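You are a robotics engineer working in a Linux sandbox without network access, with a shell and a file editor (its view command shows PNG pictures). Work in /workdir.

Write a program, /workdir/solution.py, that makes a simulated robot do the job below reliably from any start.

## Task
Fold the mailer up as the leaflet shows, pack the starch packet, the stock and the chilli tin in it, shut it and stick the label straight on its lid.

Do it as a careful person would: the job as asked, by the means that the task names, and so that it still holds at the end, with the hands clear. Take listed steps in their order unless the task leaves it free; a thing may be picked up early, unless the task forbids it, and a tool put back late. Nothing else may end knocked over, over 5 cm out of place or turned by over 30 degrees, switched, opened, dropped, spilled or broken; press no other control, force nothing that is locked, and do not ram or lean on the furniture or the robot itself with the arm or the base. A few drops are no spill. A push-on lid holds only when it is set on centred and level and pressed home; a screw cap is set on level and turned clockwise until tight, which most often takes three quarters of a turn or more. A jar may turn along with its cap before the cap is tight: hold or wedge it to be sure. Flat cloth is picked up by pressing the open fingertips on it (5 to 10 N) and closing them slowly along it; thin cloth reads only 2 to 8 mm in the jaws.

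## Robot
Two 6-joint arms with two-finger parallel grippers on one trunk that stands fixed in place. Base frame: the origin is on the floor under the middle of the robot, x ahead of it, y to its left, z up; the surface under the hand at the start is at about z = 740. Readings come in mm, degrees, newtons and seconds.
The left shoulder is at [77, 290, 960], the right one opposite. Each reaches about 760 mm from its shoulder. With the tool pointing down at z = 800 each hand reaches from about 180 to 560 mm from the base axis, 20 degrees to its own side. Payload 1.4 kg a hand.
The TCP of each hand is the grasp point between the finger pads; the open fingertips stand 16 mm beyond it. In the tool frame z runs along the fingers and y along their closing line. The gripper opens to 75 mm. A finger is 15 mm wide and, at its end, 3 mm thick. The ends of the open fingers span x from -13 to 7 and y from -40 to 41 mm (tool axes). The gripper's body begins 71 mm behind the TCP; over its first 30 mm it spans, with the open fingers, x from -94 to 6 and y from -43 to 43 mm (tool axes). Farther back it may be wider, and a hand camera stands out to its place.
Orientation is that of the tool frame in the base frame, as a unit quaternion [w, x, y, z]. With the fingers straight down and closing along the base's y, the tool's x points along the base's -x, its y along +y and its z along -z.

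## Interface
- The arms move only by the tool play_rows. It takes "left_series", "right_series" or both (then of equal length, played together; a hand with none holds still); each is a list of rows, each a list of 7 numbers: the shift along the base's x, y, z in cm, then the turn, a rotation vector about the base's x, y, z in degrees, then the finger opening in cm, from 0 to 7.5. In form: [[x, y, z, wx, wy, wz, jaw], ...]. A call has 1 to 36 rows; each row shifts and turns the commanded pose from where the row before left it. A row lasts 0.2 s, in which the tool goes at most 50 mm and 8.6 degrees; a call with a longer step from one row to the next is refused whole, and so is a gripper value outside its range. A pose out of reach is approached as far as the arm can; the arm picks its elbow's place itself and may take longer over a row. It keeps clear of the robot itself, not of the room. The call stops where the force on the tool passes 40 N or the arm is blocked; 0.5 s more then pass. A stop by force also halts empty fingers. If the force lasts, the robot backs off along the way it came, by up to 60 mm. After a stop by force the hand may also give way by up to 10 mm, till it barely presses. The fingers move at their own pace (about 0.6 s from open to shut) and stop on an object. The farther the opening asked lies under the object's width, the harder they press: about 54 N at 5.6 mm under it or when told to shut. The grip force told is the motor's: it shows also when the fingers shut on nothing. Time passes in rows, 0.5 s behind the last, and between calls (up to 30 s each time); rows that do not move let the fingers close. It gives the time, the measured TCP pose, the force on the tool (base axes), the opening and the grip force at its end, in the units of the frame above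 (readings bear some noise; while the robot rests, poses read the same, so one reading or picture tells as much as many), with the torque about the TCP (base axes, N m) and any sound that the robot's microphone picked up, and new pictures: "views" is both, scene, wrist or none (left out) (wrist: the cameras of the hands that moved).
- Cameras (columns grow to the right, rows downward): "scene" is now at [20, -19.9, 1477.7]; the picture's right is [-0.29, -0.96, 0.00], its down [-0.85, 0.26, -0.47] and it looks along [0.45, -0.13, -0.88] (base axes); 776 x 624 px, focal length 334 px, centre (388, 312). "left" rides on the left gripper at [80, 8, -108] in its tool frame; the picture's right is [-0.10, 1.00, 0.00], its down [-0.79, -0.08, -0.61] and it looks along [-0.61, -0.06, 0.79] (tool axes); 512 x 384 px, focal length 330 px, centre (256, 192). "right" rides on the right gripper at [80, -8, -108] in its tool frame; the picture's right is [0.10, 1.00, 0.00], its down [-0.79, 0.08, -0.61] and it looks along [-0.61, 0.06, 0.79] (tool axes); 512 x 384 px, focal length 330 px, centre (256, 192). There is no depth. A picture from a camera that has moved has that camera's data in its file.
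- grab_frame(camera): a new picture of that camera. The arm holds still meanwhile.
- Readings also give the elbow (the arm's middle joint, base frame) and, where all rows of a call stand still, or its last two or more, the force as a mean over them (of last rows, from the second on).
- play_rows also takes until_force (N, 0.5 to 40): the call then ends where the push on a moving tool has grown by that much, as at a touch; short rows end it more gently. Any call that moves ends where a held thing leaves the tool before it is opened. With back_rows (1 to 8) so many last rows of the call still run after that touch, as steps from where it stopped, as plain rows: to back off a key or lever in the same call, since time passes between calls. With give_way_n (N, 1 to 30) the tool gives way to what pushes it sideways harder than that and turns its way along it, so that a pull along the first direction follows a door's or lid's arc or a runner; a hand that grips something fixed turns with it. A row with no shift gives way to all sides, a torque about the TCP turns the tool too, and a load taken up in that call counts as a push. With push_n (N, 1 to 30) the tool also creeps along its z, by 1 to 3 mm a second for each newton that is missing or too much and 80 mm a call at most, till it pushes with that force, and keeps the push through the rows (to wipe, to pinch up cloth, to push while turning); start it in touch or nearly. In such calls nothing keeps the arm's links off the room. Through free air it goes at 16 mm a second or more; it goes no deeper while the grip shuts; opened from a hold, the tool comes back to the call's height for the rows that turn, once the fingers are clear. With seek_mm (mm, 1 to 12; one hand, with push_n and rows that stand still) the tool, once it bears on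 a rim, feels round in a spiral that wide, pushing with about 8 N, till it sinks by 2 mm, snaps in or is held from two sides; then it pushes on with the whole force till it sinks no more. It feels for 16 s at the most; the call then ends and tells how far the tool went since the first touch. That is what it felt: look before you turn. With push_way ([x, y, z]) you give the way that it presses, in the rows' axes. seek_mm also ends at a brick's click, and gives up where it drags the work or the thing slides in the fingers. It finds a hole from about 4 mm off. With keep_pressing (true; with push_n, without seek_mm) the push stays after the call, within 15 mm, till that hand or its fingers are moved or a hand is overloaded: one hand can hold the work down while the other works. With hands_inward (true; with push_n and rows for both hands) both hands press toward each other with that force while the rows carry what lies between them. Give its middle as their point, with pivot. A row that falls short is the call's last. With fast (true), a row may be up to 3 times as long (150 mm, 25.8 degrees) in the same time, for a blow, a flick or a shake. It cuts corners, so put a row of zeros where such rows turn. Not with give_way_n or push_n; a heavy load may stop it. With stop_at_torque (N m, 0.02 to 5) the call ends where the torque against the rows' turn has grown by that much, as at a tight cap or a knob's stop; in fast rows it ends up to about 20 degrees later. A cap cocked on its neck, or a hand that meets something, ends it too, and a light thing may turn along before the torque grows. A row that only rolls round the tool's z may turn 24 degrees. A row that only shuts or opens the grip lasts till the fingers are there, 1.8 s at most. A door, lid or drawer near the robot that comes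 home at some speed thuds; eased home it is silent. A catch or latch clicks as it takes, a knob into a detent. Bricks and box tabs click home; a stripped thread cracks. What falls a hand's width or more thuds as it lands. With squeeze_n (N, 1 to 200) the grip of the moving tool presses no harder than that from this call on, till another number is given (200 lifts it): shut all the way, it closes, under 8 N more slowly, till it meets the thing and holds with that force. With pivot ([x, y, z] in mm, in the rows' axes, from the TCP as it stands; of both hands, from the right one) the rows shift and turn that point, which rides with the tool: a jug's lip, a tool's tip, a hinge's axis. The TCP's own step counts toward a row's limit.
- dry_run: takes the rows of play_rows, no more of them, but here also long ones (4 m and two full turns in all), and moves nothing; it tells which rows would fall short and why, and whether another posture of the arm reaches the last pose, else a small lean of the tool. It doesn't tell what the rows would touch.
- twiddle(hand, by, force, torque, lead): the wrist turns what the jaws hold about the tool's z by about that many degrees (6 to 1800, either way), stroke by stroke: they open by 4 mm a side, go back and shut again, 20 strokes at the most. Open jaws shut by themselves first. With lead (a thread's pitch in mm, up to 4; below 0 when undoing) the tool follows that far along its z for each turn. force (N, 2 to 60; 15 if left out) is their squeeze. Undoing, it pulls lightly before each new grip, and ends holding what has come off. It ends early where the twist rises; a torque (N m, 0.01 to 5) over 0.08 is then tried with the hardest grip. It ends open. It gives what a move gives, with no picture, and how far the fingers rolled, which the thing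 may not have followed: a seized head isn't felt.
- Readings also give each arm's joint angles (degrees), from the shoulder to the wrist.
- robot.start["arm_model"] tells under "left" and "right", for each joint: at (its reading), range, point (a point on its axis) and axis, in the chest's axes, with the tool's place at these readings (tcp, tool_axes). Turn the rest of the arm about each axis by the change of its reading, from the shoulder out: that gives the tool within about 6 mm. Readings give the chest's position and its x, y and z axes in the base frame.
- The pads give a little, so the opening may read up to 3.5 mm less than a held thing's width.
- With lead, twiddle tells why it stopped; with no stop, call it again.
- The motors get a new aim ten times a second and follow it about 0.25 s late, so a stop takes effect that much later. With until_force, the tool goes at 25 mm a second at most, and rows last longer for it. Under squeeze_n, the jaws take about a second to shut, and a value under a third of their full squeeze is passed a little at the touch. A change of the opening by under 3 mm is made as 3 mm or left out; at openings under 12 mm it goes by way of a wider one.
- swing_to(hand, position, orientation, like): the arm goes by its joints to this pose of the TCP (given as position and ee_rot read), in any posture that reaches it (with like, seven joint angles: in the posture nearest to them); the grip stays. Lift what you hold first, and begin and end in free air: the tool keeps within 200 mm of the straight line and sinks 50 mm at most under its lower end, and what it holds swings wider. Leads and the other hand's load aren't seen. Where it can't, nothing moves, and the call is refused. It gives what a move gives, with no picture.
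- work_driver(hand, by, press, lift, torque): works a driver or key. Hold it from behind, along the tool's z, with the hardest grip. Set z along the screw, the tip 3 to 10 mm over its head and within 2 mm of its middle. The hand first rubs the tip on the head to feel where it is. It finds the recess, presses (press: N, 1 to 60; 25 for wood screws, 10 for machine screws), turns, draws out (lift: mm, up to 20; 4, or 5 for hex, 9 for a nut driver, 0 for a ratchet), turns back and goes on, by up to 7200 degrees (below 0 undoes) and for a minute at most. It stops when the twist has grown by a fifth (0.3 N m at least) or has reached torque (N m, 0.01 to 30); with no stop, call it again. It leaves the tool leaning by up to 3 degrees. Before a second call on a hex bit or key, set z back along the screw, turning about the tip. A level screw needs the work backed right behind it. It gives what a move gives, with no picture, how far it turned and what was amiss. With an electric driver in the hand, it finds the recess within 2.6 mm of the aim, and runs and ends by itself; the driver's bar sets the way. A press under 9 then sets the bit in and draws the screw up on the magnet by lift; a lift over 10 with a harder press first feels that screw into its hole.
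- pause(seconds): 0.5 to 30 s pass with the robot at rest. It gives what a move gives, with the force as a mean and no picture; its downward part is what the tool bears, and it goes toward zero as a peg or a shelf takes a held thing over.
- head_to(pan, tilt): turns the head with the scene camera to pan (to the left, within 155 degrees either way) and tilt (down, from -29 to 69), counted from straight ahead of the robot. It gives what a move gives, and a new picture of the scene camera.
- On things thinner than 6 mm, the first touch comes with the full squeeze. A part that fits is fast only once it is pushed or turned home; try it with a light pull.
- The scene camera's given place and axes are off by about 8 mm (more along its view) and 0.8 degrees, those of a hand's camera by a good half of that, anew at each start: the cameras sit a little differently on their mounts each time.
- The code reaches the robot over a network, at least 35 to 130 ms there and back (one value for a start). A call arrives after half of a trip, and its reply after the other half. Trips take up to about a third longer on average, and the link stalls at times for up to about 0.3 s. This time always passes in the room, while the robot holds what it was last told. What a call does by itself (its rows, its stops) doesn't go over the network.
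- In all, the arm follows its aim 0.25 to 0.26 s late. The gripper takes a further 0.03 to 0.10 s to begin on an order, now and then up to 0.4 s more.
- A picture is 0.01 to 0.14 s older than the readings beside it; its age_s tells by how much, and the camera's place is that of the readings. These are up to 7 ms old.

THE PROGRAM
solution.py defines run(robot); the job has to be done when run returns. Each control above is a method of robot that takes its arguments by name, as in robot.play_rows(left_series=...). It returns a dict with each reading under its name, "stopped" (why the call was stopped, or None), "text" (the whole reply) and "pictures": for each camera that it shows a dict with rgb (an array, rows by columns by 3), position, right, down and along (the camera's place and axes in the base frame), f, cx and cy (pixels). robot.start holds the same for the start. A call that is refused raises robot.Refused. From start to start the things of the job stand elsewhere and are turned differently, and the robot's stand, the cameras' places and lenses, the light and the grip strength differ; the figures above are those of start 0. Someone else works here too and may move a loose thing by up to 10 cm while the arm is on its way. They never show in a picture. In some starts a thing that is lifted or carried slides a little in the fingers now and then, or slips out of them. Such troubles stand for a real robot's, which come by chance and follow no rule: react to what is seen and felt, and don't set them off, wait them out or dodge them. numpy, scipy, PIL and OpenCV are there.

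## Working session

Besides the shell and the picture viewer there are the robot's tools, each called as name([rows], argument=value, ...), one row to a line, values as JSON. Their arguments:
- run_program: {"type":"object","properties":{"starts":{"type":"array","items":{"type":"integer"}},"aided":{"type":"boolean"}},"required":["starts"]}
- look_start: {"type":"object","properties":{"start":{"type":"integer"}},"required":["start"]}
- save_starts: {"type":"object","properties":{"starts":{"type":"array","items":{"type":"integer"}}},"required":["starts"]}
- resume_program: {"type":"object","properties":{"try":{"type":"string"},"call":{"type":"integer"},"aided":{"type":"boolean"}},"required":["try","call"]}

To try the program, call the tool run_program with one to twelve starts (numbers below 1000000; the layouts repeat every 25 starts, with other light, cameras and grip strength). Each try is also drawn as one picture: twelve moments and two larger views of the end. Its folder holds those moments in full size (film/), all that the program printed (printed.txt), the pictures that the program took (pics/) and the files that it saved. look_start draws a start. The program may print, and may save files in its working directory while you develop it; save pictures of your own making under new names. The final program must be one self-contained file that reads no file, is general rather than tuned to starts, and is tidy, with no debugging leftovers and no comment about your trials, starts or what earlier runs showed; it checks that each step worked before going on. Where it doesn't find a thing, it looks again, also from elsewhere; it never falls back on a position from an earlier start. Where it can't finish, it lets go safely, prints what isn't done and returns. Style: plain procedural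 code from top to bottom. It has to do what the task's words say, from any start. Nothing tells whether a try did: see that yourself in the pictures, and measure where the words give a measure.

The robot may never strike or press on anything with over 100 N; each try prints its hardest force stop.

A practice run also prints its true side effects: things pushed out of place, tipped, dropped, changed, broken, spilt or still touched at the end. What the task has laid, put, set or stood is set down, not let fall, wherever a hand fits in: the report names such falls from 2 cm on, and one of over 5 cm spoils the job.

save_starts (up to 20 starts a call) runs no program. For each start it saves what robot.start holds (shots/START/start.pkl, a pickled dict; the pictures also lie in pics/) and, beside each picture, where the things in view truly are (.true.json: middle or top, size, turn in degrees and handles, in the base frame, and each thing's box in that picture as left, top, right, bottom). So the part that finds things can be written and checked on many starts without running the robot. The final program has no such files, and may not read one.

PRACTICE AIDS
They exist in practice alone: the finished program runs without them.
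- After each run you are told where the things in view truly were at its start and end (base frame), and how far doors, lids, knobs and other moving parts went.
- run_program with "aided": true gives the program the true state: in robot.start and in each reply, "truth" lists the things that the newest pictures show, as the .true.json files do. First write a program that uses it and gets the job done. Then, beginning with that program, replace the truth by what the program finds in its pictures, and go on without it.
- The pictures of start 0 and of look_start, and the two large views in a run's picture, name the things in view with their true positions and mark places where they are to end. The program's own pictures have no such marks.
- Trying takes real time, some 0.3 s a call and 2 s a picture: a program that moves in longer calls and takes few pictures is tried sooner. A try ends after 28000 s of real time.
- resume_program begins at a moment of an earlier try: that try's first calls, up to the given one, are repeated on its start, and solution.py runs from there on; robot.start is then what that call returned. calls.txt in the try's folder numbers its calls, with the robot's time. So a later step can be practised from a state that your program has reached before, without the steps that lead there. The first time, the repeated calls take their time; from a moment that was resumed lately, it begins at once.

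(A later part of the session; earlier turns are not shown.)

run_program(starts=[300,301,302,303,304,305,306,307,308,309,310,311])

```text
start 300: the program ran to its end; ended at 906 s after 324 calls; force stops 0; side effects: none; picture: runs/097_start300/film.png
truly, at the start (base frame, mm): mailer middle [338.0, -129.0, 741.0], turned -72.0 degrees; starch packet middle [336.0, 230.0, 754.0], turned -79.0 degrees; mailer inside top [342.0, -128.0, 743.0], turned -72.0 degrees; stock middle [425.0, 241.0, 754.0], turned -79.0 degrees; chilli tin middle [246.0, 218.0, 754.0], turned -82.0 degrees; label middle [290.0, -497.0, 815.0], turned -88.0 degrees; mailer left inner wall middle [268.0, 89.0, 741.0], turned to 0.0 degrees (shut 90.0, open 0.0); mailer left wall top middle [280.0, 51.0, 741.0], turned to 0.0 degrees (shut 90.0, open 0.0); mailer front wall middle [245.0, -159.0, 741.0], turned to 0.0 degrees (shut 90.0, open 0.0); mailer left outer wall middle [292.0, 13.0, 741.0], turned to 0.0 degrees (shut 90.0, open 0.0); mailer right front ear middle [288.0, -290.0, 741.0], turned to -0.0 degrees (shut 90.0, open 0.0); mailer left front ear middle [204.0, -28.0, 741.0], turned to -0.0 degrees (shut 90.0, open 0.0); mailer left back ear middle [388.0, 31.0, 741.0], turned to 0.0 degrees (shut 90.0, open 0.0); mailer right outer wall middle [384.0, -272.0, 741.0], turned to 0.0 degrees (shut 90.0, open 0.0); mailer back wall middle [431.0, -99.0, 741.0], turned to -0.0 degrees (shut 90.0, open 0.0); white goods tray middle [333.0, 229.0, 747.0], turned -82.0 degrees
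truly, at the end (base frame, mm): mailer middle [369.0, -19.0, 741.0], turned -59.0 degrees; label middle [373.0, -29.0, 814.0], turned -60.0 degrees; mailer left wall top middle [313.0, 76.0, 815.0], turned to 89.3 degrees (shut 90.0, open 0.0); mailer right wall top middle [425.0, -113.0, 814.0], turned to 90.4 degrees (shut 90.0, open 0.0); mailer left outer wall middle [311.0, 79.0, 778.0], turned to 89.6 degrees (shut 90.0, open 0.0); mailer right front ear middle [396.0, -131.0, 777.0], turned to 89.6 degrees (shut 90.0, open 0.0); mailer left lid wing middle [321.0, 64.0, 786.0], turned to 103.1 degrees (shut 90.0, open 0.0); mailer right outer wall middle [427.0, -116.0, 778.0], turned to 89.6 degrees (shut 90.0, open 0.0); mailer right lid wing middle [420.0, -102.0, 785.0], turned to 98.2 degrees (shut 90.0, open 0.0); mailer right inner wall middle [423.0, -110.0, 778.0], turned to 89.0 degrees (shut 90.0, open 0.0); white goods tray middle [333.0, 233.0, 747.0], turned -82.0 degrees; mailer lid middle [369.0, -19.0, 812.0], turned to 91.2 degrees (shut 90.0, open 0.0); mailer front wall middle [316.0, -50.0, 778.0], turned to 89.3 degrees (shut 90.0, open 0.0); mailer tuck flap middle [318.0, -49.0, 777.0], turned to 88.5 degrees (shut 90.0, open 0.0); mailer back wall middle [421.0, 12.0, 778.0], turned to 91.0 degrees (shut 90.0, open 0.0); label feeder middle [325.0, -496.0, 777.0], turned -88.0 degrees
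truly, parts that move: mailer left inner wall turns from 90 (shut) to 0 (open) degrees: 0 at the start, -3.6 to 111.3 on the way, 90.1 at the end; mailer left wall top turns from 90 (shut) to 0 (open) degrees: 0 at the start, -4.3 to 92.6 on the way, 89.3 at the end; mailer front wall turns from 90 (shut) to 0 (open) degrees: 0 at the start, 0 to 161.5 on the way, 89.3 at the end; mailer left outer wall turns from 90 (shut) to 0 (open) degrees: 0 at the start, -11.8 to 90.4 on the way, 89.6 at the end; mailer right front ear turns from 90 (shut) to 0 (open) degrees: -0 at the start, -78 to 164.8 on the way, 89.6 at the end; mailer left front ear turns from 90 (shut) to 0 (open) degrees: -0 at the start, -78 to 162.6 on the way, 89.5 at the end; mailer left back ear turns from 90 (shut) to 0 (open) degrees: 0 at the start, 0 to 172 on the way, 89.5 at the end; mailer right outer wall turns from 90 (shut) to 0 (open) degrees: 0 at the start, 0 to 90.4 on the way, 89.6 at the end
fold the left side wall: the left side does not stay up
The mailer is folded, packed, shut and labelled.

start 301: the program ran to its end; ended at 884 s after 324 calls; force stops 0; side effects: none; picture: runs/097_start301/film.png
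truly, at the start (base frame, mm): mailer middle [367.0, 38.0, 741.0], turned -87.0 degrees; starch packet middle [416.0, 452.0, 754.0], turned -77.0 degrees; mailer inside top [371.0, 38.0, 743.0], turned -87.0 degrees; stock middle [504.0, 468.0, 754.0], turned -77.0 degrees; chilli tin middle [327.0, 436.0, 754.0], turned -80.0 degrees; label middle [372.0, -374.0, 815.0], turned -75.0 degrees; label feeder middle [406.0, -364.0, 777.0], turned -75.0 degrees; mailer right inner wall middle [378.0, -191.0, 741.0], turned to 0.0 degrees (shut 90.0, open 0.0); mailer right wall top middle [376.0, -151.0, 741.0], turned to 0.0 degrees (shut 90.0, open 0.0); mailer right outer wall middle [374.0, -112.0, 741.0], turned to 0.0 degrees (shut 90.0, open 0.0); mailer right back ear middle [470.0, -94.0, 741.0], turned to 0.0 degrees (shut 90.0, open 0.0); mailer right front ear middle [277.0, -104.0, 741.0], turned to -0.0 degrees (shut 90.0, open 0.0); mailer right lid wing middle [568.0, -81.0, 741.0], turned to 0.0 degrees (shut 90.0, open 0.0); white goods tray middle [414.0, 452.0, 747.0], turned -80.0 degrees; mailer back wall middle [465.0, 43.0, 741.0], turned to -0.0 degrees (shut 90.0, open 0.0); mailer front wall middle [269.0, 33.0, 741.0], turned to 0.0 degrees (shut 90.0, open 0.0)
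truly, at the end (base frame, mm): mailer middle [367.0, -20.0, 741.0], turned -65.0 degrees; label middle [372.0, -374.0, 815.0], turned -75.0 degrees; mailer left wall top middle [320.0, 80.0, 815.0], turned to 88.8 degrees (shut 90.0, open 0.0); label feeder middle [406.0, -364.0, 777.0], turned -75.0 degrees; mailer left outer wall middle [319.0, 83.0, 778.0], turned to 89.6 degrees (shut 90.0, open 0.0); mailer left front ear middle [289.0, 65.0, 777.0], turned to 89.6 degrees (shut 90.0, open 0.0); mailer left lid wing middle [327.0, 67.0, 786.0], turned to 103.1 degrees (shut 90.0, open 0.0); mailer lid middle [368.0, -20.0, 812.0], turned to 91.2 degrees (shut 90.0, open 0.0); mailer front wall middle [311.0, -46.0, 778.0], turned to 89.3 degrees (shut 90.0, open 0.0); mailer tuck flap middle [314.0, -45.0, 777.0], turned to 88.4 degrees (shut 90.0, open 0.0); mailer back wall middle [422.0, 6.0, 778.0], turned to 91.0 degrees (shut 90.0, open 0.0); mailer right wall top middle [414.0, -119.0, 814.0], turned to 90.4 degrees (shut 90.0, open 0.0); mailer right outer wall middle [416.0, -122.0, 778.0], turned to 89.6 degrees (shut 90.0, open 0.0); mailer right inner wall middle [413.0, -116.0, 778.0], turned to 89.0 degrees (shut 90.0, open 0.0); white goods tray middle [413.0, 452.0, 747.0], turned -80.0 degrees
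truly, parts that move: mailer right inner wall turns from 90 (shut) to 0 (open) degrees: 0 at the start, -1.7 to 108.9 on the way, 89 at the end; mailer right wall top turns from 90 (shut) to 0 (open) degrees: 0 at the start, -2.2 to 99.7 on the way, 90.4 at the end; mailer right outer wall turns from 90 (shut) to 0 (open) degrees: 0 at the start, 0 to 90.4 on the way, 89.6 at the end; mailer right back ear turns from 90 (shut) to 0 (open) degrees: 0 at the start, 0 to 172 on the way, 89.5 at the end; mailer right front ear turns from 90 (shut) to 0 (open) degrees: -0 at the start, -78.9 to 163.8 on the way, 89.6 at the end; mailer right lid wing turns from 90 (shut) to 0 (open) degrees: 0 at the start, 0 to 172 on the way, 94.9 at the end; mailer back wall turns from 90 (shut) to 0 (open) degrees: -0 at the start, -0.3 to 92.2 on the way, 91 at the end; mailer front wall turns from 90 (shut) to 0 (open) degrees: 0 at the start, 0 to 162 on the way, 89.3 at the end
pack the chilli tin: the chilli tin has been moved
lay the label on the lid: stopped in row 6 (right hand): the arm was blocked; the commanded pose is now the measured one
lay the label on the lid: stopped in row 6 (right hand): the arm was blocked; the commanded pose is now the measured one
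lay the label on the lid: stopped in row 5 (right hand): the arm was blocked; the commanded pose is now the measured one
lay the label on the lid: stopped in row 6 (right hand): the arm was blocked (forearm on something outside); the commanded pose is now the measured one
lay the label on the lid: stopped in row 6 (right hand): the arm was blocked; the commanded pose is now the measured one
Not done: lay the label on the lid, press the label down

start 302: the program ran to its end; ended at 901 s after 319 calls; force stops 1, the hardest at 40 N; side effects: none; picture: runs/097_start302/film.png
truly, at the start (base frame, mm): mailer middle [405.0, -50.0, 741.0], turned -97.0 degrees; starch packet middle [488.0, 336.0, 754.0], turned -97.0 degrees; mailer inside top [409.0, -51.0, 743.0], turned -97.0 degrees; stock middle [575.0, 320.0, 754.0], turned -97.0 degrees; chilli tin middle [398.0, 352.0, 754.0], turned -100.0 degrees; label middle [483.0, -454.0, 815.0], turned -75.0 degrees; mailer front wall middle [308.0, -38.0, 741.0], turned to 0.0 degrees (shut 90.0, open 0.0); mailer right front ear middle [292.0, -174.0, 741.0], turned to -0.0 degrees (shut 90.0, open 0.0); mailer right outer wall middle [386.0, -199.0, 741.0], turned to 0.0 degrees (shut 90.0, open 0.0); mailer right wall top middle [381.0, -239.0, 741.0], turned to 0.0 degrees (shut 90.0, open 0.0); mailer left front ear middle [327.0, 99.0, 741.0], turned to -0.0 degrees (shut 90.0, open 0.0); mailer right inner wall middle [376.0, -277.0, 741.0], turned to 0.0 degrees (shut 90.0, open 0.0); mailer right back ear middle [483.0, -199.0, 741.0], turned to 0.0 degrees (shut 90.0, open 0.0); mailer back wall middle [502.0, -63.0, 741.0], turned to -0.0 degrees (shut 90.0, open 0.0);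 mailer left outer wall middle [424.0, 99.0, 741.0], turned to 0.0 degrees (shut 90.0, open 0.0); white goods tray middle [485.0, 337.0, 747.0], turned -100.0 degrees
truly, at the end (base frame, mm): mailer middle [369.0, -19.0, 741.0], turned -62.0 degrees; label middle [373.0, -29.0, 814.0], turned -62.0 degrees; mailer left wall top middle [317.0, 78.0, 815.0], turned to 89.3 degrees (shut 90.0, open 0.0); mailer right wall top middle [421.0, -116.0, 814.0], turned to 91.4 degrees (shut 90.0, open 0.0); mailer right front ear middle [391.0, -132.0, 777.0], turned to 89.6 degrees (shut 90.0, open 0.0); mailer left outer wall middle [315.0, 81.0, 778.0], turned to 89.6 degrees (shut 90.0, open 0.0); mailer left lid wing middle [324.0, 66.0, 786.0], turned to 103.1 degrees (shut 90.0, open 0.0); mailer right outer wall middle [423.0, -119.0, 778.0], turned to 89.6 degrees (shut 90.0, open 0.0); mailer right lid wing middle [416.0, -105.0, 785.0], turned to 98.4 degrees (shut 90.0, open 0.0); mailer right inner wall middle [419.0, -113.0, 778.0], turned to 88.0 degrees (shut 90.0, open 0.0); mailer lid middle [369.0, -19.0, 812.0], turned to 91.2 degrees (shut 90.0, open 0.0); mailer front wall middle [314.0, -48.0, 778.0], turned to 89.3 degrees (shut 90.0, open 0.0); mailer tuck flap middle [317.0, -47.0, 777.0], turned to 88.5 degrees (shut 90.0, open 0.0); mailer back wall middle [422.0, 10.0, 778.0], turned to 91.0 degrees (shut 90.0, open 0.0); label feeder middle [517.0, -445.0, 777.0], turned -74.0 degrees; white goods tray middle [484.0, 337.0, 747.0], turned -100.0 degrees
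truly, parts that move: mailer front wall turns from 90 (shut) to 0 (open) degrees: 0 at the start, 0 to 161.4 on the way, 89.3 at the end; mailer right front ear turns from 90 (shut) to 0 (open) degrees: -0 at the start, -77.5 to 164 on the way, 89.6 at the end; mailer right outer wall turns from 90 (shut) to 0 (open) degrees: 0 at the start, 0 to 90.3 on the way, 89.6 at the end; mailer right wall top turns from 90 (shut) to 0 (open) degrees: 0 at the start, -2.2 to 99.1 on the way, 91.4 at the end; mailer left front ear turns from 90 (shut) to 0 (open) degrees: -0 at the start, -77.5 to 163.6 on the way, 89.6 at the end; mailer right inner wall turns from 90 (shut) to 0 (open) degrees: 0 at the start, -1.7 to 107.4 on the way, 88 at the end; mailer right back ear turns from 90 (shut) to 0 (open) degrees: 0 at the start, 0 to 172 on the way, 89.5 at the end; mailer back wall turns from 90 (shut) to 0 (open) degrees: -0 at the start, -0.4 to 92.2 on the way, 91 at the end
fold the right back ear: a back ear does not fold
lay the label on the lid: stopped in row 12 (right hand): the arm was blocked; the commanded pose is now the measured one
lay the label on the lid: stopped in row 12 (right hand): the force on the tool passed its limit at 40 N (the readings are from after the stop); the commanded pose is now the measured one
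The mailer is folded, packed, shut and labelled.

start 303: the program ran to its end; ended at 845 s after 307 calls; force stops 0; side effects: none; picture: runs/097_start303/film.png
truly, at the start (base frame, mm): mailer middle [410.0, 31.0, 741.0], turned -71.0 degrees; starch packet middle [449.0, 480.0, 754.0], turned -92.0 degrees; mailer inside top [414.0, 32.0, 743.0], turned -71.0 degrees; stock middle [538.0, 472.0, 754.0], turned -92.0 degrees; chilli tin middle [359.0, 489.0, 754.0], turned -95.0 degrees; label middle [405.0, -308.0, 815.0], turned -86.0 degrees; label feeder middle [440.0, -305.0, 777.0], turned -86.0 degrees; mailer right front ear middle [364.0, -131.0, 741.0], turned to -0.0 degrees (shut 90.0, open 0.0); mailer right inner wall middle [485.0, -185.0, 741.0], turned to 0.0 degrees (shut 90.0, open 0.0); white goods tray middle [446.0, 480.0, 747.0], turned -95.0 degrees; mailer right wall top middle [472.0, -148.0, 741.0], turned to 0.0 degrees (shut 90.0, open 0.0); mailer right outer wall middle [459.0, -111.0, 741.0], turned to 0.0 degrees (shut 90.0, open 0.0); mailer left inner wall middle [334.0, 247.0, 741.0], turned to 0.0 degrees (shut 90.0, open 0.0); mailer left wall top middle [347.0, 210.0, 741.0], turned to 0.0 degrees (shut 90.0, open 0.0)
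truly, at the end (base frame, mm): mailer middle [366.0, -23.0, 741.0], turned -60.0 degrees; label middle [375.0, -35.0, 814.0], turned -60.0 degrees; mailer left wall top middle [312.0, 73.0, 815.0], turned to 89.2 degrees (shut 90.0, open 0.0); mailer right wall top middle [420.0, -119.0, 815.0], turned to 89.5 degrees (shut 90.0, open 0.0); label feeder middle [440.0, -305.0, 777.0], turned -86.0 degrees; mailer right front ear middle [391.0, -135.0, 777.0], turned to 89.6 degrees (shut 90.0, open 0.0); mailer left outer wall middle [310.0, 76.0, 778.0], turned to 89.6 degrees (shut 90.0, open 0.0); mailer left lid wing middle [320.0, 61.0, 786.0], turned to 103.1 degrees (shut 90.0, open 0.0); mailer right outer wall middle [422.0, -122.0, 778.0], turned to 89.6 degrees (shut 90.0, open 0.0); mailer right lid wing middle [415.0, -108.0, 785.0], turned to 98.2 degrees (shut 90.0, open 0.0); mailer right inner wall middle [418.0, -115.0, 779.0], turned to 89.9 degrees (shut 90.0, open 0.0); mailer lid middle [366.0, -23.0, 812.0], turned to 91.2 degrees (shut 90.0, open 0.0); mailer front wall middle [312.0, -53.0, 778.0], turned to 89.3 degrees (shut 90.0, open 0.0); mailer tuck flap middle [315.0, -52.0, 777.0], turned to 88.5 degrees (shut 90.0, open 0.0); mailer back wall middle [419.0, 7.0, 778.0], turned to 91.0 degrees (shut 90.0, open 0.0); white goods tray middle [446.0, 480.0, 747.0], turned -95.0 degrees
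truly, parts that move: mailer right front ear turns from 90 (shut) to 0 (open) degrees: -0 at the start, -78.8 to 164.4 on the way, 89.6 at the end; mailer right inner wall turns from 90 (shut) to 0 (open) degrees: 0 at the start, -1.6 to 108.9 on the way, 89.9 at the end; mailer right wall top turns from 90 (shut) to 0 (open) degrees: 0 at the start, -2 to 99.4 on the way, 89.5 at the end; mailer right outer wall turns from 90 (shut) to 0 (open) degrees: 0 at the start, 0 to 90.3 on the way, 89.6 at the end; mailer left inner wall turns from 90 (shut) to 0 (open) degrees: 0 at the start, -3.6 to 109.7 on the way, 90.2 at the end; mailer left wall top turns from 90 (shut) to 0 (open) degrees: 0 at the start, -4.3 to 95.7 on the way, 89.2 at the end; mailer left outer wall turns from 90 (shut) to 0 (open) degrees: 0 at the start, -11.3 to 90.3 on the way, 89.6 at the end; mailer left back ear turns from 90 (shut) to 0 (open) degrees: 0 at the start, 0 to 172 on the way, 89.5 at the end
The mailer is folded, packed, shut and labelled.

start 304: the program ran to its end; ended at 887 s after 321 calls; force stops 0; side effects: none; picture: runs/097_start304/film.png
truly, at the start (base frame, mm): mailer middle [412.0, -96.0, 741.0], turned -84.0 degrees; starch packet middle [442.0, 284.0, 754.0], turned -105.0 degrees; mailer inside top [416.0, -96.0, 743.0], turned -84.0 degrees; stock middle [526.0, 256.0, 754.0], turned -105.0 degrees; chilli tin middle [356.0, 313.0, 754.0], turned -108.0 degrees; label middle [427.0, -525.0, 815.0], turned -74.0 degrees; mailer front wall middle [315.0, -107.0, 741.0], turned to 0.0 degrees (shut 90.0, open 0.0); mailer left front ear middle [301.0, 30.0, 741.0], turned to -0.0 degrees (shut 90.0, open 0.0); mailer right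 front ear middle [332.0, -244.0, 741.0], turned to -0.0 degrees (shut 90.0, open 0.0); mailer left outer wall middle [396.0, 53.0, 741.0], turned to 0.0 degrees (shut 90.0, open 0.0); mailer right outer wall middle [429.0, -245.0, 741.0], turned to 0.0 degrees (shut 90.0, open 0.0); mailer left wall top middle [391.0, 92.0, 741.0], turned to 0.0 degrees (shut 90.0, open 0.0); mailer back wall middle [510.0, -85.0, 741.0], turned to -0.0 degrees (shut 90.0, open 0.0); mailer right wall top middle [434.0, -285.0, 741.0], turned to 0.0 degrees (shut 90.0, open 0.0); white goods tray middle [439.0, 285.0, 747.0], turned -108.0 degrees; mailer left inner wall middle [387.0, 131.0, 741.0], turned to 0.0 degrees (shut 90.0, open 0.0)
truly, at the end (base frame, mm): mailer middle [369.0, -21.0, 741.0], turned -63.0 degrees; label middle [373.0, -29.0, 814.0], turned -63.0 degrees; mailer left wall top middle [319.0, 77.0, 815.0], turned to 89.3 degrees (shut 90.0, open 0.0); mailer right wall top middle [419.0, -119.0, 815.0], turned to 89.7 degrees (shut 90.0, open 0.0); mailer left outer wall middle [317.0, 80.0, 778.0], turned to 89.6 degrees (shut 90.0, open 0.0); mailer right front ear middle [389.0, -134.0, 777.0], turned to 89.6 degrees (shut 90.0, open 0.0); mailer left lid wing middle [326.0, 65.0, 786.0], turned to 103.1 degrees (shut 90.0, open 0.0); mailer right outer wall middle [421.0, -122.0, 778.0], turned to 89.6 degrees (shut 90.0, open 0.0); mailer right lid wing middle [416.0, -109.0, 785.0], turned to 93.6 degrees (shut 90.0, open 0.0); mailer right inner wall middle [417.0, -115.0, 779.0], turned to 89.7 degrees (shut 90.0, open 0.0); mailer lid middle [369.0, -20.0, 812.0], turned to 91.2 degrees (shut 90.0, open 0.0); mailer front wall middle [314.0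, -49.0, 778.0], turned to 89.3 degrees (shut 90.0, open 0.0); mailer tuck flap middle [316.0, -48.0, 777.0], turned to 88.4 degrees (shut 90.0, open 0.0); mailer back wall middle [423.0, 7.0, 778.0], turned to 91.0 degrees (shut 90.0, open 0.0); white goods tray middle [439.0, 285.0, 747.0], turned -108.0 degrees; label feeder middle [461.0, -515.0, 777.0], turned -74.0 degrees
truly, parts that move: mailer front wall turns from 90 (shut) to 0 (open) degrees: 0 at the start, 0 to 161.8 on the way, 89.3 at the end; mailer left front ear turns from 90 (shut) to 0 (open) degrees: -0 at the start, -78.8 to 162.9 on the way, 89.5 at the end; mailer right front ear turns from 90 (shut) to 0 (open) degrees: -0 at the start, -78.8 to 164.9 on the way, 89.6 at the end; mailer left outer wall turns from 90 (shut) to 0 (open) degrees: 0 at the start, -12.2 to 90.4 on the way, 89.6 at the end; mailer right outer wall turns from 90 (shut) to 0 (open) degrees: 0 at the start, 0 to 90.4 on the way, 89.6 at the end; mailer left wall top turns from 90 (shut) to 0 (open) degrees: 0 at the start, -4.4 to 92.3 on the way, 89.3 at the end; mailer back wall turns from 90 (shut) to 0 (open) degrees: -0 at the start, -0.4 to 92.2 on the way, 91 at the end; mailer right wall top turns from 90 (shut) to 0 (open) degrees: 0 at the start, -2.2 to 98.9 on the way, 89.7 at the end
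lay the label on the lid: stopped in row 7 (right hand): the arm was blocked; the commanded pose is now the measured one
lay the label on the lid: stopped in row 5 (right hand): the arm was blocked; the commanded pose is now the measured one
lay the label on the lid: stopped in row 5 (right hand): the arm was blocked; the commanded pose is now the measured one
The mailer is folded, packed, shut and labelled.

start 305: the program ran to its end; ended at 894 s after 317 calls; force stops 0; side effects: none; picture: runs/097_start305/film.png
truly, at the start (base frame, mm): mailer middle [452.0, -178.0, 741.0], turned -30.0 degrees; starch packet middle [394.0, 234.0, 754.0], turned -69.0 degrees; mailer inside top [454.0, -175.0, 743.0], turned -30.0 degrees; stock middle [478.0, 262.0, 754.0], turned -69.0 degrees; chilli tin middle [307.0, 206.0, 754.0], turned -72.0 degrees; label middle [375.0, -459.0, 815.0], turned -108.0 degrees; mailer left front ear middle [284.0, -192.0, 741.0], turned to -0.0 degrees (shut 90.0, open 0.0); mailer left outer wall middle [322.0, -102.0, 741.0], turned to 0.0 degrees (shut 90.0, open 0.0); mailer left wall top middle [288.0, -82.0, 741.0], turned to 0.0 degrees (shut 90.0, open 0.0); mailer left inner wall middle [254.0, -62.0, 741.0], turned to 0.0 degrees (shut 90.0, open 0.0); mailer front wall middle [402.0, -263.0, 741.0], turned to 0.0 degrees (shut 90.0, open 0.0); mailer left back ear middle [382.0, -25.0, 741.0], turned to 0.0 degrees (shut 90.0, open 0.0); mailer left lid wing middle [439.0, 55.0, 741.0], turned to 0.0 degrees (shut 90.0, open 0.0); white goods tray middle [391.0, 233.0, 747.0], turned -72.0 degrees; mailer back wall middle [501.0, -94.0, 741.0], turned to -0.0 degrees (shut 90.0, open 0.0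); mailer right front ear middle [521.0, -331.0, 741.0], turned to -0.0 degrees (shut 90.0, open 0.0)
truly, at the end (base frame, mm): mailer middle [372.0, -15.0, 741.0], turned -62.0 degrees; label middle [377.0, -29.0, 814.0], turned -61.0 degrees; mailer left wall top middle [320.0, 83.0, 815.0], turned to 89.1 degrees (shut 90.0, open 0.0); mailer right wall top middle [424.0, -112.0, 815.0], turned to 90.1 degrees (shut 90.0, open 0.0); mailer right front ear middle [393.0, -128.0, 777.0], turned to 89.6 degrees (shut 90.0, open 0.0); mailer left outer wall middle [318.0, 86.0, 778.0], turned to 89.6 degrees (shut 90.0, open 0.0); mailer right outer wall middle [425.0, -115.0, 778.0], turned to 89.6 degrees (shut 90.0, open 0.0); mailer left lid wing middle [328.0, 70.0, 786.0], turned to 103.1 degrees (shut 90.0, open 0.0); mailer right lid wing middle [419.0, -101.0, 785.0], turned to 98.4 degrees (shut 90.0, open 0.0); mailer right inner wall middle [422.0, -108.0, 779.0], turned to 89.4 degrees (shut 90.0, open 0.0); white goods tray middle [390.0, 237.0, 747.0], turned -73.0 degrees; mailer lid middle [372.0, -15.0, 812.0], turned to 91.2 degrees (shut 90.0, open 0.0); mailer front wall middle [317.0, -44.0, 778.0], turned to 89.3 degrees (shut 90.0, open 0.0); mailer tuck flap middle [320.0, -42.0, 777.0], turned to 88.5 degrees (shut 90.0, open 0.0); mailer back wall middle [425.0, 14.0, 778.0], turned to 91.0 degrees (shut 90.0, open 0.0); label feeder middle [409.0, -470.0, 777.0], turned -108.0 degrees
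truly, parts that move: mailer left front ear turns from 90 (shut) to 0 (open) degrees: -0 at the start, -77.4 to 163.9 on the way, 89.6 at the end; mailer left outer wall turns from 90 (shut) to 0 (open) degrees: 0 at the start, -12.1 to 90.3 on the way, 89.6 at the end; mailer left wall top turns from 90 (shut) to 0 (open) degrees: 0 at the start, -4.7 to 95.9 on the way, 89.1 at the end; mailer left inner wall turns from 90 (shut) to 0 (open) degrees: 0 at the start, -4 to 111.6 on the way, 90.3 at the end; mailer front wall turns from 90 (shut) to 0 (open) degrees: 0 at the start, 0 to 161.3 on the way, 89.3 at the end; mailer left back ear turns from 90 (shut) to 0 (open) degrees: 0 at the start, 0 to 172 on the way, 89.5 at the end; mailer left lid wing turns from 90 (shut) to 0 (open) degrees: 0 at the start, -3.2 to 172 on the way, 103.1 at the end; mailer back wall turns from 90 (shut) to 0 (open) degrees: -0 at the start, -0.1 to 92.2 on the way, 91 at the end
The mailer is folded, packed, shut and labelled.

start 306: the program ran to its end; ended at 832 s after 293 calls; force stops 0; side effects: none; picture: runs/097_start306/film.png
truly, at the start (base frame, mm): mailer middle [399.0, 45.0, 741.0], turned -108.0 degrees; starch packet middle [478.0, 420.0, 754.0], turned -98.0 degrees; mailer inside top [403.0, 44.0, 743.0], turned -108.0 degrees; stock middle [566.0, 402.0, 754.0], turned -98.0 degrees; chilli tin middle [389.0, 438.0, 754.0], turned -101.0 degrees; label middle [415.0, -334.0, 815.0], turned -83.0 degrees; label feeder middle [450.0, -329.0, 777.0], turned -83.0 degrees; mailer right inner wall middle [328.0, -173.0, 741.0], turned to 0.0 degrees (shut 90.0, open 0.0); mailer right wall top middle [340.0, -135.0, 741.0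], turned to 0.0 degrees (shut 90.0, open 0.0); mailer right outer wall middle [353.0, -97.0, 741.0], turned to 0.0 degrees (shut 90.0, open 0.0); white goods tray middle [475.0, 421.0, 747.0], turned -101.0 degrees; mailer right back ear middle [449.0, -115.0, 741.0], turned to 0.0 degrees (shut 90.0, open 0.0); mailer right front ear middle [265.0, -56.0, 741.0], turned to -0.0 degrees (shut 90.0, open 0.0); mailer right lid wing middle [544.0, -138.0, 741.0], turned to 0.0 degrees (shut 90.0, open 0.0); mailer left front ear middle [350.0, 206.0, 741.0], turned to -0.0 degrees (shut 90.0, open 0.0)
truly, at the end (base frame, mm): mailer middle [365.0, -19.0, 741.0], turned -63.0 degrees; label middle [372.0, -32.0, 814.0], turned -63.0 degrees; mailer left wall top middle [315.0, 79.0, 815.0], turned to 89.1 degrees (shut 90.0, open 0.0); mailer right wall top middle [415.0, -117.0, 814.0], turned to 90.7 degrees (shut 90.0, open 0.0); mailer right front ear middle [384.0, -133.0, 777.0], turned to 89.6 degrees (shut 90.0, open 0.0); label feeder middle [450.0, -329.0, 777.0], turned -83.0 degrees; mailer left outer wall middle [314.0, 82.0, 778.0], turned to 89.6 degrees (shut 90.0, open 0.0); mailer left lid wing middle [323.0, 67.0, 786.0], turned to 103.1 degrees (shut 90.0, open 0.0); mailer right outer wall middle [416.0, -120.0, 778.0], turned to 89.6 degrees (shut 90.0, open 0.0); mailer right lid wing middle [411.0, -107.0, 785.0], turned to 96.1 degrees (shut 90.0, open 0.0); mailer right inner wall middle [413.0, -114.0, 778.0], turned to 88.8 degrees (shut 90.0, open 0.0); mailer lid middle [365.0, -19.0, 812.0], turned to 91.2 degrees (shut 90.0, open 0.0); mailer front wall middle [310.0, -47.0, 778.0], turned to 89.3 degrees (shut 90.0, open 0.0); mailer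 tuck flap middle [312.0, -46.0, 777.0], turned to 88.5 degrees (shut 90.0, open 0.0); mailer back wall middle [419.0, 8.0, 778.0], turned to 91.0 degrees (shut 90.0, open 0.0); white goods tray middle [475.0, 421.0, 747.0], turned -101.0 degrees
truly, parts that move: mailer right inner wall turns from 90 (shut) to 0 (open) degrees: 0 at the start, -1.7 to 109.3 on the way, 88.8 at the end; mailer right wall top turns from 90 (shut) to 0 (open) degrees: 0 at the start, -2.2 to 99.1 on the way, 90.7 at the end; mailer right outer wall turns from 90 (shut) to 0 (open) degrees: 0 at the start, 0 to 90.3 on the way, 89.6 at the end; mailer right back ear turns from 90 (shut) to 0 (open) degrees: 0 at the start, 0 to 172 on the way, 89.5 at the end; mailer right front ear turns from 90 (shut) to 0 (open) degrees: -0 at the start, -78.8 to 165.7 on the way, 89.6 at the end; mailer right lid wing turns from 90 (shut) to 0 (open) degrees: 0 at the start, 0 to 172 on the way, 96.1 at the end; mailer left front ear turns from 90 (shut) to 0 (open) degrees: -0 at the start, -78.8 to 164.1 on the way, 89.6 at the end; mailer left inner wall turns from 90 (shut) to 0 (open) degrees: 0 at the start, -2.6 to 109.9 on the way, 90.3 at the end
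The mailer is folded, packed, shut and labelled.

start 307: the program ran to its end; ended at 835 s after 296 calls; force stops 0; side effects: none; picture: runs/097_start307/film.png
truly, at the start (base frame, mm): mailer middle [407.0, 20.0, 741.0], turned -102.0 degrees; starch packet middle [406.0, 382.0, 754.0], turned -80.0 degrees; mailer inside top [410.0, 19.0, 743.0], turned -102.0 degrees; stock middle [495.0, 393.0, 754.0], turned -80.0 degrees; chilli tin middle [316.0, 370.0, 754.0], turned -83.0 degrees; label middle [415.0, -372.0, 815.0], turned -76.0 degrees; mailer right front ear middle [283.0, -94.0, 741.0], turned to -0.0 degrees (shut 90.0, open 0.0); mailer left front ear middle [341.0, 175.0, 741.0], turned to -0.0 degrees (shut 90.0, open 0.0); mailer front wall middle [311.0, 41.0, 741.0], turned to 0.0 degrees (shut 90.0, open 0.0); mailer right outer wall middle [375.0, -127.0, 741.0], turned to 0.0 degrees (shut 90.0, open 0.0); mailer left wall top middle [447.0, 205.0, 741.0], turned to 0.0 degrees (shut 90.0, open 0.0); mailer right wall top middle [366.0, -166.0, 741.0], turned to 0.0 degrees (shut 90.0, open 0.0); mailer left outer wall middle [439.0, 166.0, 741.0], turned to 0.0 degrees (shut 90.0, open 0.0); mailer left inner wall middle [455.0, 244.0, 741.0], turned to 0.0 degrees (shut 90.0, open 0.0); mailer right inner wall middle [358.0, -204.0, 741.0], turned to 0.0 degrees (shut 90.0, open 0.0); white goods tray middle [403.0, 381.0, 747.0], turned -83.0 degrees
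truly, at the end (base frame, mm): mailer middle [373.0, -20.0, 741.0], turned -58.0 degrees; label middle [380.0, -29.0, 814.0], turned -58.0 degrees; mailer left wall top middle [315.0, 73.0, 815.0], turned to 87.9 degrees (shut 90.0, open 0.0); mailer right wall top middle [431.0, -114.0, 815.0], turned to 90.3 degrees (shut 90.0, open 0.0); mailer right front ear middle [402.0, -132.0, 777.0], turned to 89.6 degrees (shut 90.0, open 0.0); mailer left outer wall middle [314.0, 76.0, 778.0], turned to 89.6 degrees (shut 90.0, open 0.0); mailer left lid wing middle [324.0, 62.0, 786.0], turned to 103.1 degrees (shut 90.0, open 0.0); mailer right outer wall middle [433.0, -117.0, 778.0], turned to 89.6 degrees (shut 90.0, open 0.0); mailer right lid wing middle [426.0, -103.0, 785.0], turned to 97.4 degrees (shut 90.0, open 0.0); mailer right inner wall middle [429.0, -111.0, 778.0], turned to 89.1 degrees (shut 90.0, open 0.0); label feeder middle [450.0, -363.0, 777.0], turned -76.0 degrees; mailer lid middle [373.0, -20.0, 812.0], turned to 91.2 degrees (shut 90.0, open 0.0); mailer front wall middle [321.0, -53.0, 778.0], turned to 89.3 degrees (shut 90.0, open 0.0); mailer tuck flap middle [323.0, -51.0, 777.0], turned to 88.4 degrees (shut 90.0, open 0.0); mailer back wall middle [425.0, 12.0, 778.0], turned to 91.0 degrees (shut 90.0, open 0.0); white goods tray middle [403.0, 382.0, 747.0], turned -83.0 degrees
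truly, parts that move: mailer right front ear turns from 90 (shut) to 0 (open) degrees: -0 at the start, -78.6 to 162.6 on the way, 89.6 at the end; mailer left front ear turns from 90 (shut) to 0 (open) degrees: -0 at the start, -78.6 to 165.9 on the way, 89.6 at the end; mailer front wall turns from 90 (shut) to 0 (open) degrees: 0 at the start, -0.3 to 161.7 on the way, 89.3 at the end; mailer right outer wall turns from 90 (shut) to 0 (open) degrees: 0 at the start, 0 to 90.3 on the way, 89.6 at the end; mailer left wall top turns from 90 (shut) to 0 (open) degrees: 0 at the start, -4.7 to 93.7 on the way, 87.9 at the end; mailer right wall top turns from 90 (shut) to 0 (open) degrees: 0 at the start, -2.1 to 98.9 on the way, 90.3 at the end; mailer left outer wall turns from 90 (shut) to 0 (open) degrees: 0 at the start, -11.8 to 90.3 on the way, 89.6 at the end; mailer left inner wall turns from 90 (shut) to 0 (open) degrees: 0 at the start, -4 to 111.5 on the way, 91.5 at the end
The mailer is folded, packed, shut and labelled.

start 308: the program ran to its end; ended at 866 s after 312 calls; force stops 0; side effects: none; picture: runs/097_start308/film.png
truly, at the start (base frame, mm): mailer middle [310.0, 1.0, 741.0], turned -111.0 degrees; starch packet middle [358.0, 434.0, 754.0], turned -91.0 degrees; mailer inside top [314.0, 0.0, 743.0], turned -111.0 degrees; stock middle [446.0, 428.0, 754.0], turned -91.0 degrees; chilli tin middle [267.0, 441.0, 754.0], turned -94.0 degrees; mailer front wall middle [219.0, 36.0, 741.0], turned to 0.0 degrees (shut 90.0, open 0.0); mailer right outer wall middle [256.0, -139.0, 741.0], turned to 0.0 degrees (shut 90.0, open 0.0); mailer right front ear middle [171.0, -93.0, 741.0], turned to -0.0 degrees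 (shut 90.0, open 0.0); mailer left front ear middle [269.0, 164.0, 741.0], turned to -0.0 degrees (shut 90.0, open 0.0); mailer back wall middle [402.0, -34.0, 741.0], turned to -0.0 degrees (shut 90.0, open 0.0); mailer left inner wall middle [392.0, 215.0, 741.0], turned to 0.0 degrees (shut 90.0, open 0.0); mailer left wall top middle [378.0, 178.0, 741.0], turned to 0.0 degrees (shut 90.0, open 0.0); mailer right wall top middle [242.0, -176.0, 741.0], turned to 0.0 degrees (shut 90.0, open 0.0); mailer right back ear middle [351.0, -162.0, 741.0], turned to 0.0 degrees (shut 90.0, open 0.0); white goods tray middle [355.0, 435.0, 747.0], turned -94.0 degrees; mailer left outer wall middle [364.0, 141.0, 741.0], turned to 0.0 degrees (shut 90.0, open 0.0)
truly, at the end (base frame, mm): mailer middle [364.0, -20.0, 741.0], turned -63.0 degrees; label middle [303.0, -432.0, 815.0], turned -66.0 degrees; mailer left wall top middle [314.0, 78.0, 815.0], turned to 88.8 degrees (shut 90.0, open 0.0); label feeder middle [336.0, -418.0, 777.0], turned -66.0 degrees; mailer left outer wall middle [312.0, 81.0, 778.0], turned to 89.6 degrees (shut 90.0, open 0.0); mailer left lid wing middle [322.0, 66.0, 786.0], turned to 103.1 degrees (shut 90.0, open 0.0); mailer lid middle [364.0, -20.0, 812.0], turned to 91.5 degrees (shut 90.0, open 0.0); mailer front wall middle [308.0, -48.0, 778.0], turned to 89.4 degrees (shut 90.0, open 0.0); mailer tuck flap middle [311.0, -46.0, 777.0], turned to 88.1 degrees (shut 90.0, open 0.0); mailer back wall middle [418.0, 8.0, 778.0], turned to 90.7 degrees (shut 90.0, open 0.0); white goods tray middle [355.0, 435.0, 747.0], turned -94.0 degrees; mailer right wall top middle [413.0, -118.0, 814.0], turned to 90.6 degrees (shut 90.0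, open 0.0); mailer right inner wall middle [412.0, -115.0, 778.0], turned to 88.8 degrees (shut 90.0, open 0.0)
truly, parts that move: mailer front wall turns from 90 (shut) to 0 (open) degrees: 0 at the start, 0 to 161.4 on the way, 89.4 at the end; mailer right outer wall turns from 90 (shut) to 0 (open) degrees: 0 at the start, 0 to 90.3 on the way, 89.6 at the end; mailer right front ear turns from 90 (shut) to 0 (open) degrees: -0 at the start, -77.6 to 164.8 on the way, 89.6 at the end; mailer left front ear turns from 90 (shut) to 0 (open) degrees: -0 at the start, -77.6 to 165 on the way, 89.6 at the end; mailer back wall turns from 90 (shut) to 0 (open) degrees: -0 at the start, -0.2 to 92.2 on the way, 90.7 at the end; mailer left inner wall turns from 90 (shut) to 0 (open) degrees: 0 at the start, -3.9 to 111.5 on the way, 90.6 at the end; mailer left wall top turns from 90 (shut) to 0 (open) degrees: 0 at the start, -4.6 to 92.3 on the way, 88.8 at the end; mailer right wall top turns from 90 (shut) to 0 (open) degrees: 0 at the start, -2.1 to 99.7 on the way, 90.6 at the end
lay the label on the lid: stopped in row 11 (right hand): the arm was blocked; the commanded pose is now the measured one
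lay the label on the lid: stopped in row 14 (right hand): the arm was blocked (forearm on something outside); the commanded pose is now the measured one
lay the label on the lid: stopped in row 15 (right hand): the arm was blocked (forearm on something outside); the commanded pose is now the measured one
lay the label on the lid: stopped in row 11 (right hand): the arm was blocked; the commanded pose is now the measured one
lay the label on the lid: stopped in row 14 (right hand): the arm was blocked (forearm on something outside); the commanded pose is now the measured one
Not done: lay the label on the lid, press the label down

start 309: the program ran to its end; ended at 875 s after 315 calls; force stops 0; side effects: none; picture: runs/097_start309/film.png
truly, at the start (base frame, mm): mailer middle [354.0, 17.0, 741.0], turned -91.0 degrees; starch packet middle [410.0, 423.0, 754.0], turned -108.0 degrees; mailer inside top [358.0, 17.0, 743.0], turned -91.0 degrees; stock middle [493.0, 391.0, 754.0], turned -108.0 degrees; chilli tin middle [325.0, 456.0, 754.0], turned -111.0 degrees; label middle [417.0, -340.0, 815.0], turned -78.0 degrees; label feeder middle [452.0, -333.0, 777.0], turned -78.0 degrees; mailer right inner wall middle [350.0, -212.0, 741.0], turned to 0.0 degrees (shut 90.0, open 0.0); mailer right wall top middle [350.0, -173.0, 741.0], turned to 0.0 degrees (shut 90.0, open 0.0); mailer right outer wall middle [351.0, -133.0, 741.0], turned to 0.0 degrees (shut 90.0, open 0.0); mailer right back ear middle [448.0, -123.0, 741.0], turned to 0.0 degrees (shut 90.0, open 0.0); mailer left inner wall middle [358.0, 246.0, 741.0], turned to 0.0 degrees (shut 90.0, open 0.0); mailer right front ear middle [255.0, -119.0, 741.0],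 turned to -0.0 degrees (shut 90.0, open 0.0); mailer left wall top middle [357.0, 206.0, 741.0], turned to 0.0 degrees (shut 90.0, open 0.0); mailer right lid wing middle [546.0, -116.0, 741.0], turned to 0.0 degrees (shut 90.0, open 0.0); mailer left outer wall middle [357.0, 167.0, 741.0], turned to 0.0 degrees (shut 90.0, open 0.0)
truly, at the end (base frame, mm): mailer middle [367.0, -22.0, 741.0], turned -62.0 degrees; label middle [375.0, -32.0, 814.0], turned -61.0 degrees; mailer left wall top middle [315.0, 75.0, 815.0], turned to 89.5 degrees (shut 90.0, open 0.0); mailer right wall top middle [419.0, -119.0, 815.0], turned to 90.3 degrees (shut 90.0, open 0.0); mailer right front ear middle [389.0, -135.0, 777.0], turned to 89.5 degrees (shut 90.0, open 0.0); mailer left outer wall middle [313.0, 78.0, 778.0], turned to 89.6 degrees (shut 90.0, open 0.0); label feeder middle [452.0, -333.0, 777.0], turned -78.0 degrees; mailer right outer wall middle [421.0, -122.0, 778.0], turned to 89.6 degrees (shut 90.0, open 0.0); mailer left lid wing middle [323.0, 63.0, 786.0], turned to 103.1 degrees (shut 90.0, open 0.0); mailer right lid wing middle [415.0, -108.0, 785.0], turned to 97.7 degrees (shut 90.0, open 0.0); mailer right inner wall middle [418.0, -115.0, 779.0], turned to 89.2 degrees (shut 90.0, open 0.0); mailer lid middle [367.0, -22.0, 812.0], turned to 91.3 degrees (shut 90.0, open 0.0); mailer front wall middle [313.0, -51.0, 778.0], turned to 89.4 degrees (shut 90.0, open 0.0); mailer tuck flap middle [315.0, -50.0, 777.0], turned to 88.4 degrees (shut 90.0, open 0.0); mailer back wall middle [421.0, 7.0, 778.0], turned to 90.9 degrees (shut 90.0, open 0.0); white goods tray middle [407.0, 425.0, 747.0], turned -111.0 degrees
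truly, parts that move: mailer right inner wall turns from 90 (shut) to 0 (open) degrees: 0 at the start, -1.6 to 109.9 on the way, 89.2 at the end; mailer right wall top turns from 90 (shut) to 0 (open) degrees: 0 at the start, -2.1 to 98.1 on the way, 90.3 at the end; mailer right outer wall turns from 90 (shut) to 0 (open) degrees: 0 at the start, 0 to 90.3 on the way, 89.6 at the end; mailer right back ear turns from 90 (shut) to 0 (open) degrees: 0 at the start, 0 to 172 on the way, 89.5 at the end; mailer left inner wall turns from 90 (shut) to 0 (open) degrees: 0 at the start, -3.1 to 111.9 on the way, 89.9 at the end; mailer right front ear turns from 90 (shut) to 0 (open) degrees: -0 at the start, -77.7 to 163.8 on the way, 89.5 at the end; mailer left wall top turns from 90 (shut) to 0 (open) degrees: 0 at the start, -3.7 to 92.1 on the way, 89.5 at the end; mailer right lid wing turns from 90 (shut) to 0 (open) degrees: 0 at the start, 0 to 172 on the way, 97.7 at the end
fold the left back ear: a back ear does not fold
The mailer is folded, packed, shut and labelled.

start 310: the program ran to its end; ended at 852 s after 312 calls; force stops 0; side effects: none; picture: runs/097_start310/film.png
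truly, at the start (base frame, mm): mailer middle [437.0, -51.0, 741.0], turned -74.0 degrees; starch packet middle [488.0, 351.0, 754.0], turned -98.0 degrees; mailer inside top [441.0, -50.0, 743.0], turned -74.0 degrees; stock middle [575.0, 333.0, 754.0], turned -98.0 degrees; chilli tin middle [399.0, 369.0, 754.0], turned -101.0 degrees; label middle [410.0, -459.0, 815.0], turned -72.0 degrees; label feeder middle [444.0, -449.0, 777.0], turned -72.0 degrees; mailer right front ear middle [383.0, -210.0, 741.0], turned to -0.0 degrees (shut 90.0, open 0.0); mailer right inner wall middle [502.0, -271.0, 741.0], turned to 0.0 degrees (shut 90.0, open 0.0); white goods tray middle [485.0, 351.0, 747.0], turned -101.0 degrees; mailer right wall top middle [491.0, -233.0, 741.0], turned to 0.0 degrees (shut 90.0, open 0.0); mailer right outer wall middle [480.0, -195.0, 741.0], turned to 0.0 degrees (shut 90.0, open 0.0); mailer left inner wall middle [372.0, 169.0, 741.0], turned to 0.0 degrees (shut 90.0, open 0.0); mailer front wall middle [343.0, -78.0, 741.0], turned to 0.0 degrees (shut 90.0, open 0.0)
truly, at the end (base frame, mm): mailer middle [373.0, -16.0, 741.0], turned -60.0 degrees; label middle [410.0, -459.0, 815.0], turned -72.0 degrees; mailer left wall top middle [318.0, 80.0, 815.0], turned to 89.7 degrees (shut 90.0, open 0.0); mailer left outer wall middle [317.0, 83.0, 778.0], turned to 89.6 degrees (shut 90.0, open 0.0); label feeder middle [444.0, -449.0, 777.0], turned -72.0 degrees; mailer left lid wing middle [327.0, 68.0, 786.0], turned to 103.2 degrees (shut 90.0, open 0.0); mailer lid middle [373.0, -16.0, 812.0], turned to 91.2 degrees (shut 90.0, open 0.0); mailer front wall middle [319.0, -47.0, 778.0], turned to 89.3 degrees (shut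 90.0, open 0.0); mailer tuck flap middle [322.0, -45.0, 777.0], turned to 88.5 degrees (shut 90.0, open 0.0); mailer back wall middle [426.0, 14.0, 778.0], turned to 91.0 degrees (shut 90.0, open 0.0); white goods tray middle [485.0, 351.0, 747.0], turned -101.0 degrees; mailer right wall top middle [428.0, -112.0, 814.0], turned to 90.4 degrees (shut 90.0, open 0.0); mailer right inner wall middle [426.0, -108.0, 778.0], turned to 89.0 degrees (shut 90.0, open 0.0); mailer right outer wall middle [429.0, -114.0, 778.0], turned to 89.6 degrees (shut 90.0, open 0.0)
truly, parts that move: mailer right front ear turns from 90 (shut) to 0 (open) degrees: -0 at the start, -77.8 to 164.4 on the way, 89.6 at the end; mailer right inner wall turns from 90 (shut) to 0 (open) degrees: 0 at the start, -1.7 to 106 on the way, 89 at the end; mailer right wall top turns from 90 (shut) to 0 (open) degrees: 0 at the start, -2.2 to 98.7 on the way, 90.4 at the end; mailer right outer wall turns from 90 (shut) to 0 (open) degrees: 0 at the start, -0.1 to 90.4 on the way, 89.6 at the end; mailer left inner wall turns from 90 (shut) to 0 (open) degrees: 0 at the start, -3.8 to 110.7 on the way, 89.8 at the end; mailer front wall turns from 90 (shut) to 0 (open) degrees: 0 at the start, 0 to 161.5 on the way, 89.3 at the end; mailer left wall top turns from 90 (shut) to 0 (open) degrees: 0 at the start, -4.5 to 97.6 on the way, 89.7 at the end; mailer left outer wall turns from 90 (shut) to 0 (open) degrees: 0 at the start, -12 to 90.3 on the way, 89.6 at the end
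lay the label on the lid: stopped in row 7 (right hand): the arm was blocked (forearm on something outside); the commanded pose is now the measured one
lay the label on the lid: stopped in row 5 (right hand): the arm was blocked; the commanded pose is now the measured one
lay the label on the lid: stopped in row 5 (right hand): the arm was blocked; the commanded pose is now the measured one
lay the label on the lid: stopped in row 6 (right hand): the arm was blocked; the commanded pose is now the measured one
lay the label on the lid: stopped in row 5 (right hand): the arm was blocked; the commanded pose is now the measured one
Not done: lay the label on the lid, press the label down

start 311: the program ran to its end; ended at 906 s after 316 calls; force stops 0; side effects: none; picture: runs/097_start311/film.png
truly, at the start (base frame, mm): mailer middle [298.0, -101.0, 741.0], turned -92.0 degrees; starch packet middle [366.0, 317.0, 754.0], turned -89.0 degrees; mailer inside top [302.0, -102.0, 743.0], turned -92.0 degrees; stock middle [455.0, 314.0, 754.0], turned -89.0 degrees; chilli tin middle [275.0, 320.0, 754.0], turned -92.0 degrees; label middle [364.0, -520.0, 815.0], turned -89.0 degrees; mailer front wall middle [200.0, -98.0, 741.0], turned to 0.0 degrees (shut 90.0, open 0.0); mailer back wall middle [396.0, -105.0, 741.0], turned to -0.0 degrees (shut 90.0, open 0.0); mailer right front ear middle [197.0, -236.0, 741.0], turned to -0.0 degrees (shut 90.0, open 0.0); mailer left front ear middle [206.0, 39.0, 741.0], turned to -0.0 degrees (shut 90.0, open 0.0); mailer right outer wall middle [293.0, -251.0, 741.0], turned to 0.0 degrees (shut 90.0, open 0.0); mailer left outer wall middle [303.0, 49.0, 741.0], turned to 0.0 degrees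 (shut 90.0, open 0.0); white goods tray middle [363.0, 317.0, 747.0], turned -92.0 degrees; mailer right wall top middle [292.0, -291.0, 741.0], turned to 0.0 degrees (shut 90.0, open 0.0); mailer right back ear middle [390.0, -242.0, 741.0], turned to 0.0 degrees (shut 90.0, open 0.0); mailer left wall top middle [304.0, 88.0, 741.0], turned to 0.0 degrees (shut 90.0, open 0.0)
truly, at the end (base frame, mm): mailer middle [364.0, -20.0, 741.0], turned -63.0 degrees; label middle [368.0, -33.0, 814.0], turned -62.0 degrees; mailer left wall top middle [314.0, 78.0, 815.0], turned to 89.0 degrees (shut 90.0, open 0.0); mailer right wall top middle [414.0, -118.0, 815.0], turned to 90.2 degrees (shut 90.0, open 0.0); mailer right front ear middle [383.0, -134.0, 777.0], turned to 89.6 degrees (shut 90.0, open 0.0); mailer left outer wall middle [312.0, 81.0, 778.0], turned to 89.6 degrees (shut 90.0, open 0.0); mailer right outer wall middle [415.0, -121.0, 778.0], turned to 89.6 degrees (shut 90.0, open 0.0); mailer right lid wing middle [411.0, -109.0, 785.0], turned to 92.5 degrees (shut 90.0, open 0.0); mailer left lid wing middle [321.0, 66.0, 786.0], turned to 103.1 degrees (shut 90.0, open 0.0); mailer right inner wall middle [412.0, -115.0, 779.0], turned to 89.2 degrees (shut 90.0, open 0.0); mailer lid middle [364.0, -20.0, 812.0], turned to 91.2 degrees (shut 90.0, open 0.0); mailer front wall middle [308.0, -48.0, 778.0], turned to 89.3 degrees (shut 90.0, open 0.0); mailer tuck flap middle [311.0, -47.0, 777.0], turned to 88.5 degrees (shut 90.0, open 0.0); white goods tray middle [363.0, 319.0, 747.0], turned -92.0 degrees; mailer back wall middle [418.0, 8.0, 778.0], turned to 91.0 degrees (shut 90.0, open 0.0); label feeder middle [400.0, -520.0, 777.0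], turned -88.0 degrees
truly, parts that move: mailer front wall turns from 90 (shut) to 0 (open) degrees: 0 at the start, 0 to 161.4 on the way, 89.3 at the end; mailer back wall turns from 90 (shut) to 0 (open) degrees: -0 at the start, -0.1 to 92.2 on the way, 91 at the end; mailer right front ear turns from 90 (shut) to 0 (open) degrees: -0 at the start, -77.7 to 164.6 on the way, 89.6 at the end; mailer left front ear turns from 90 (shut) to 0 (open) degrees: -0 at the start, -77.7 to 163.9 on the way, 89.6 at the end; mailer right outer wall turns from 90 (shut) to 0 (open) degrees: 0 at the start, 0 to 90.3 on the way, 89.6 at the end; mailer left outer wall turns from 90 (shut) to 0 (open) degrees: 0 at the start, -10.8 to 90.3 on the way, 89.6 at the end; mailer right wall top turns from 90 (shut) to 0 (open) degrees: 0 at the start, -2.3 to 99.7 on the way, 90.2 at the end; mailer right back ear turns from 90 (shut) to 0 (open) degrees: 0 at the start, 0 to 172 on the way, 89.5 at the end
fold the left side wall: a hand is held back
The mailer is folded, packed, shut and labelled.
```

```bash
cd /workdir; tail -32 runs/097_start301/calls.txt | cut -c1-260; ls runs/097_start301/pics | tail -12; ls runs/097_start301/film
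```

```text
293 810.9 s play_rows
294 811.8 s play_rows
295 813.6 s play_rows
296 814.7 s play_rows
297 818.6 s play_rows
298 822.4 s play_rows
299 826.2 s play_rows
300 828.0 s play_rows
301 828.9 s play_rows
302 830.8 s play_rows
303 832.0 s play_rows
304 835.8 s play_rows
305 839.5 s play_rows
306 843.3 s play_rows
307 844.8 s play_rows
308 845.8 s play_rows
309 848.2 s play_rows
310 849.2 s play_rows
311 853.0 s play_rows
312 856.6 s play_rows
313 860.5 s play_rows
314 862.2 s play_rows
315 863.2 s play_rows
316 864.9 s play_rows
317 866.1 s play_rows
318 869.9 s play_rows
319 873.7 s play_rows
320 877.6 s play_rows
321 879.4 s play_rows
322 880.4 s play_rows
323 882.4 s play_rows
324 883.6 s play_rows
351_left.json
351_left.png
351_right.json
351_right.png
351_scene.json
351_scene.png
352_right.json
352_right.png
352_scene.json
352_scene.png
353_right.json
353_right.png
00_0s.png
01_68s.png
02_184s.png
03_327s.png
04_488s.png
05_561s.png
06_662s.png
07_755s.png
08_802s.png
09_822s.png
10_857s.png
11_884s.png
```

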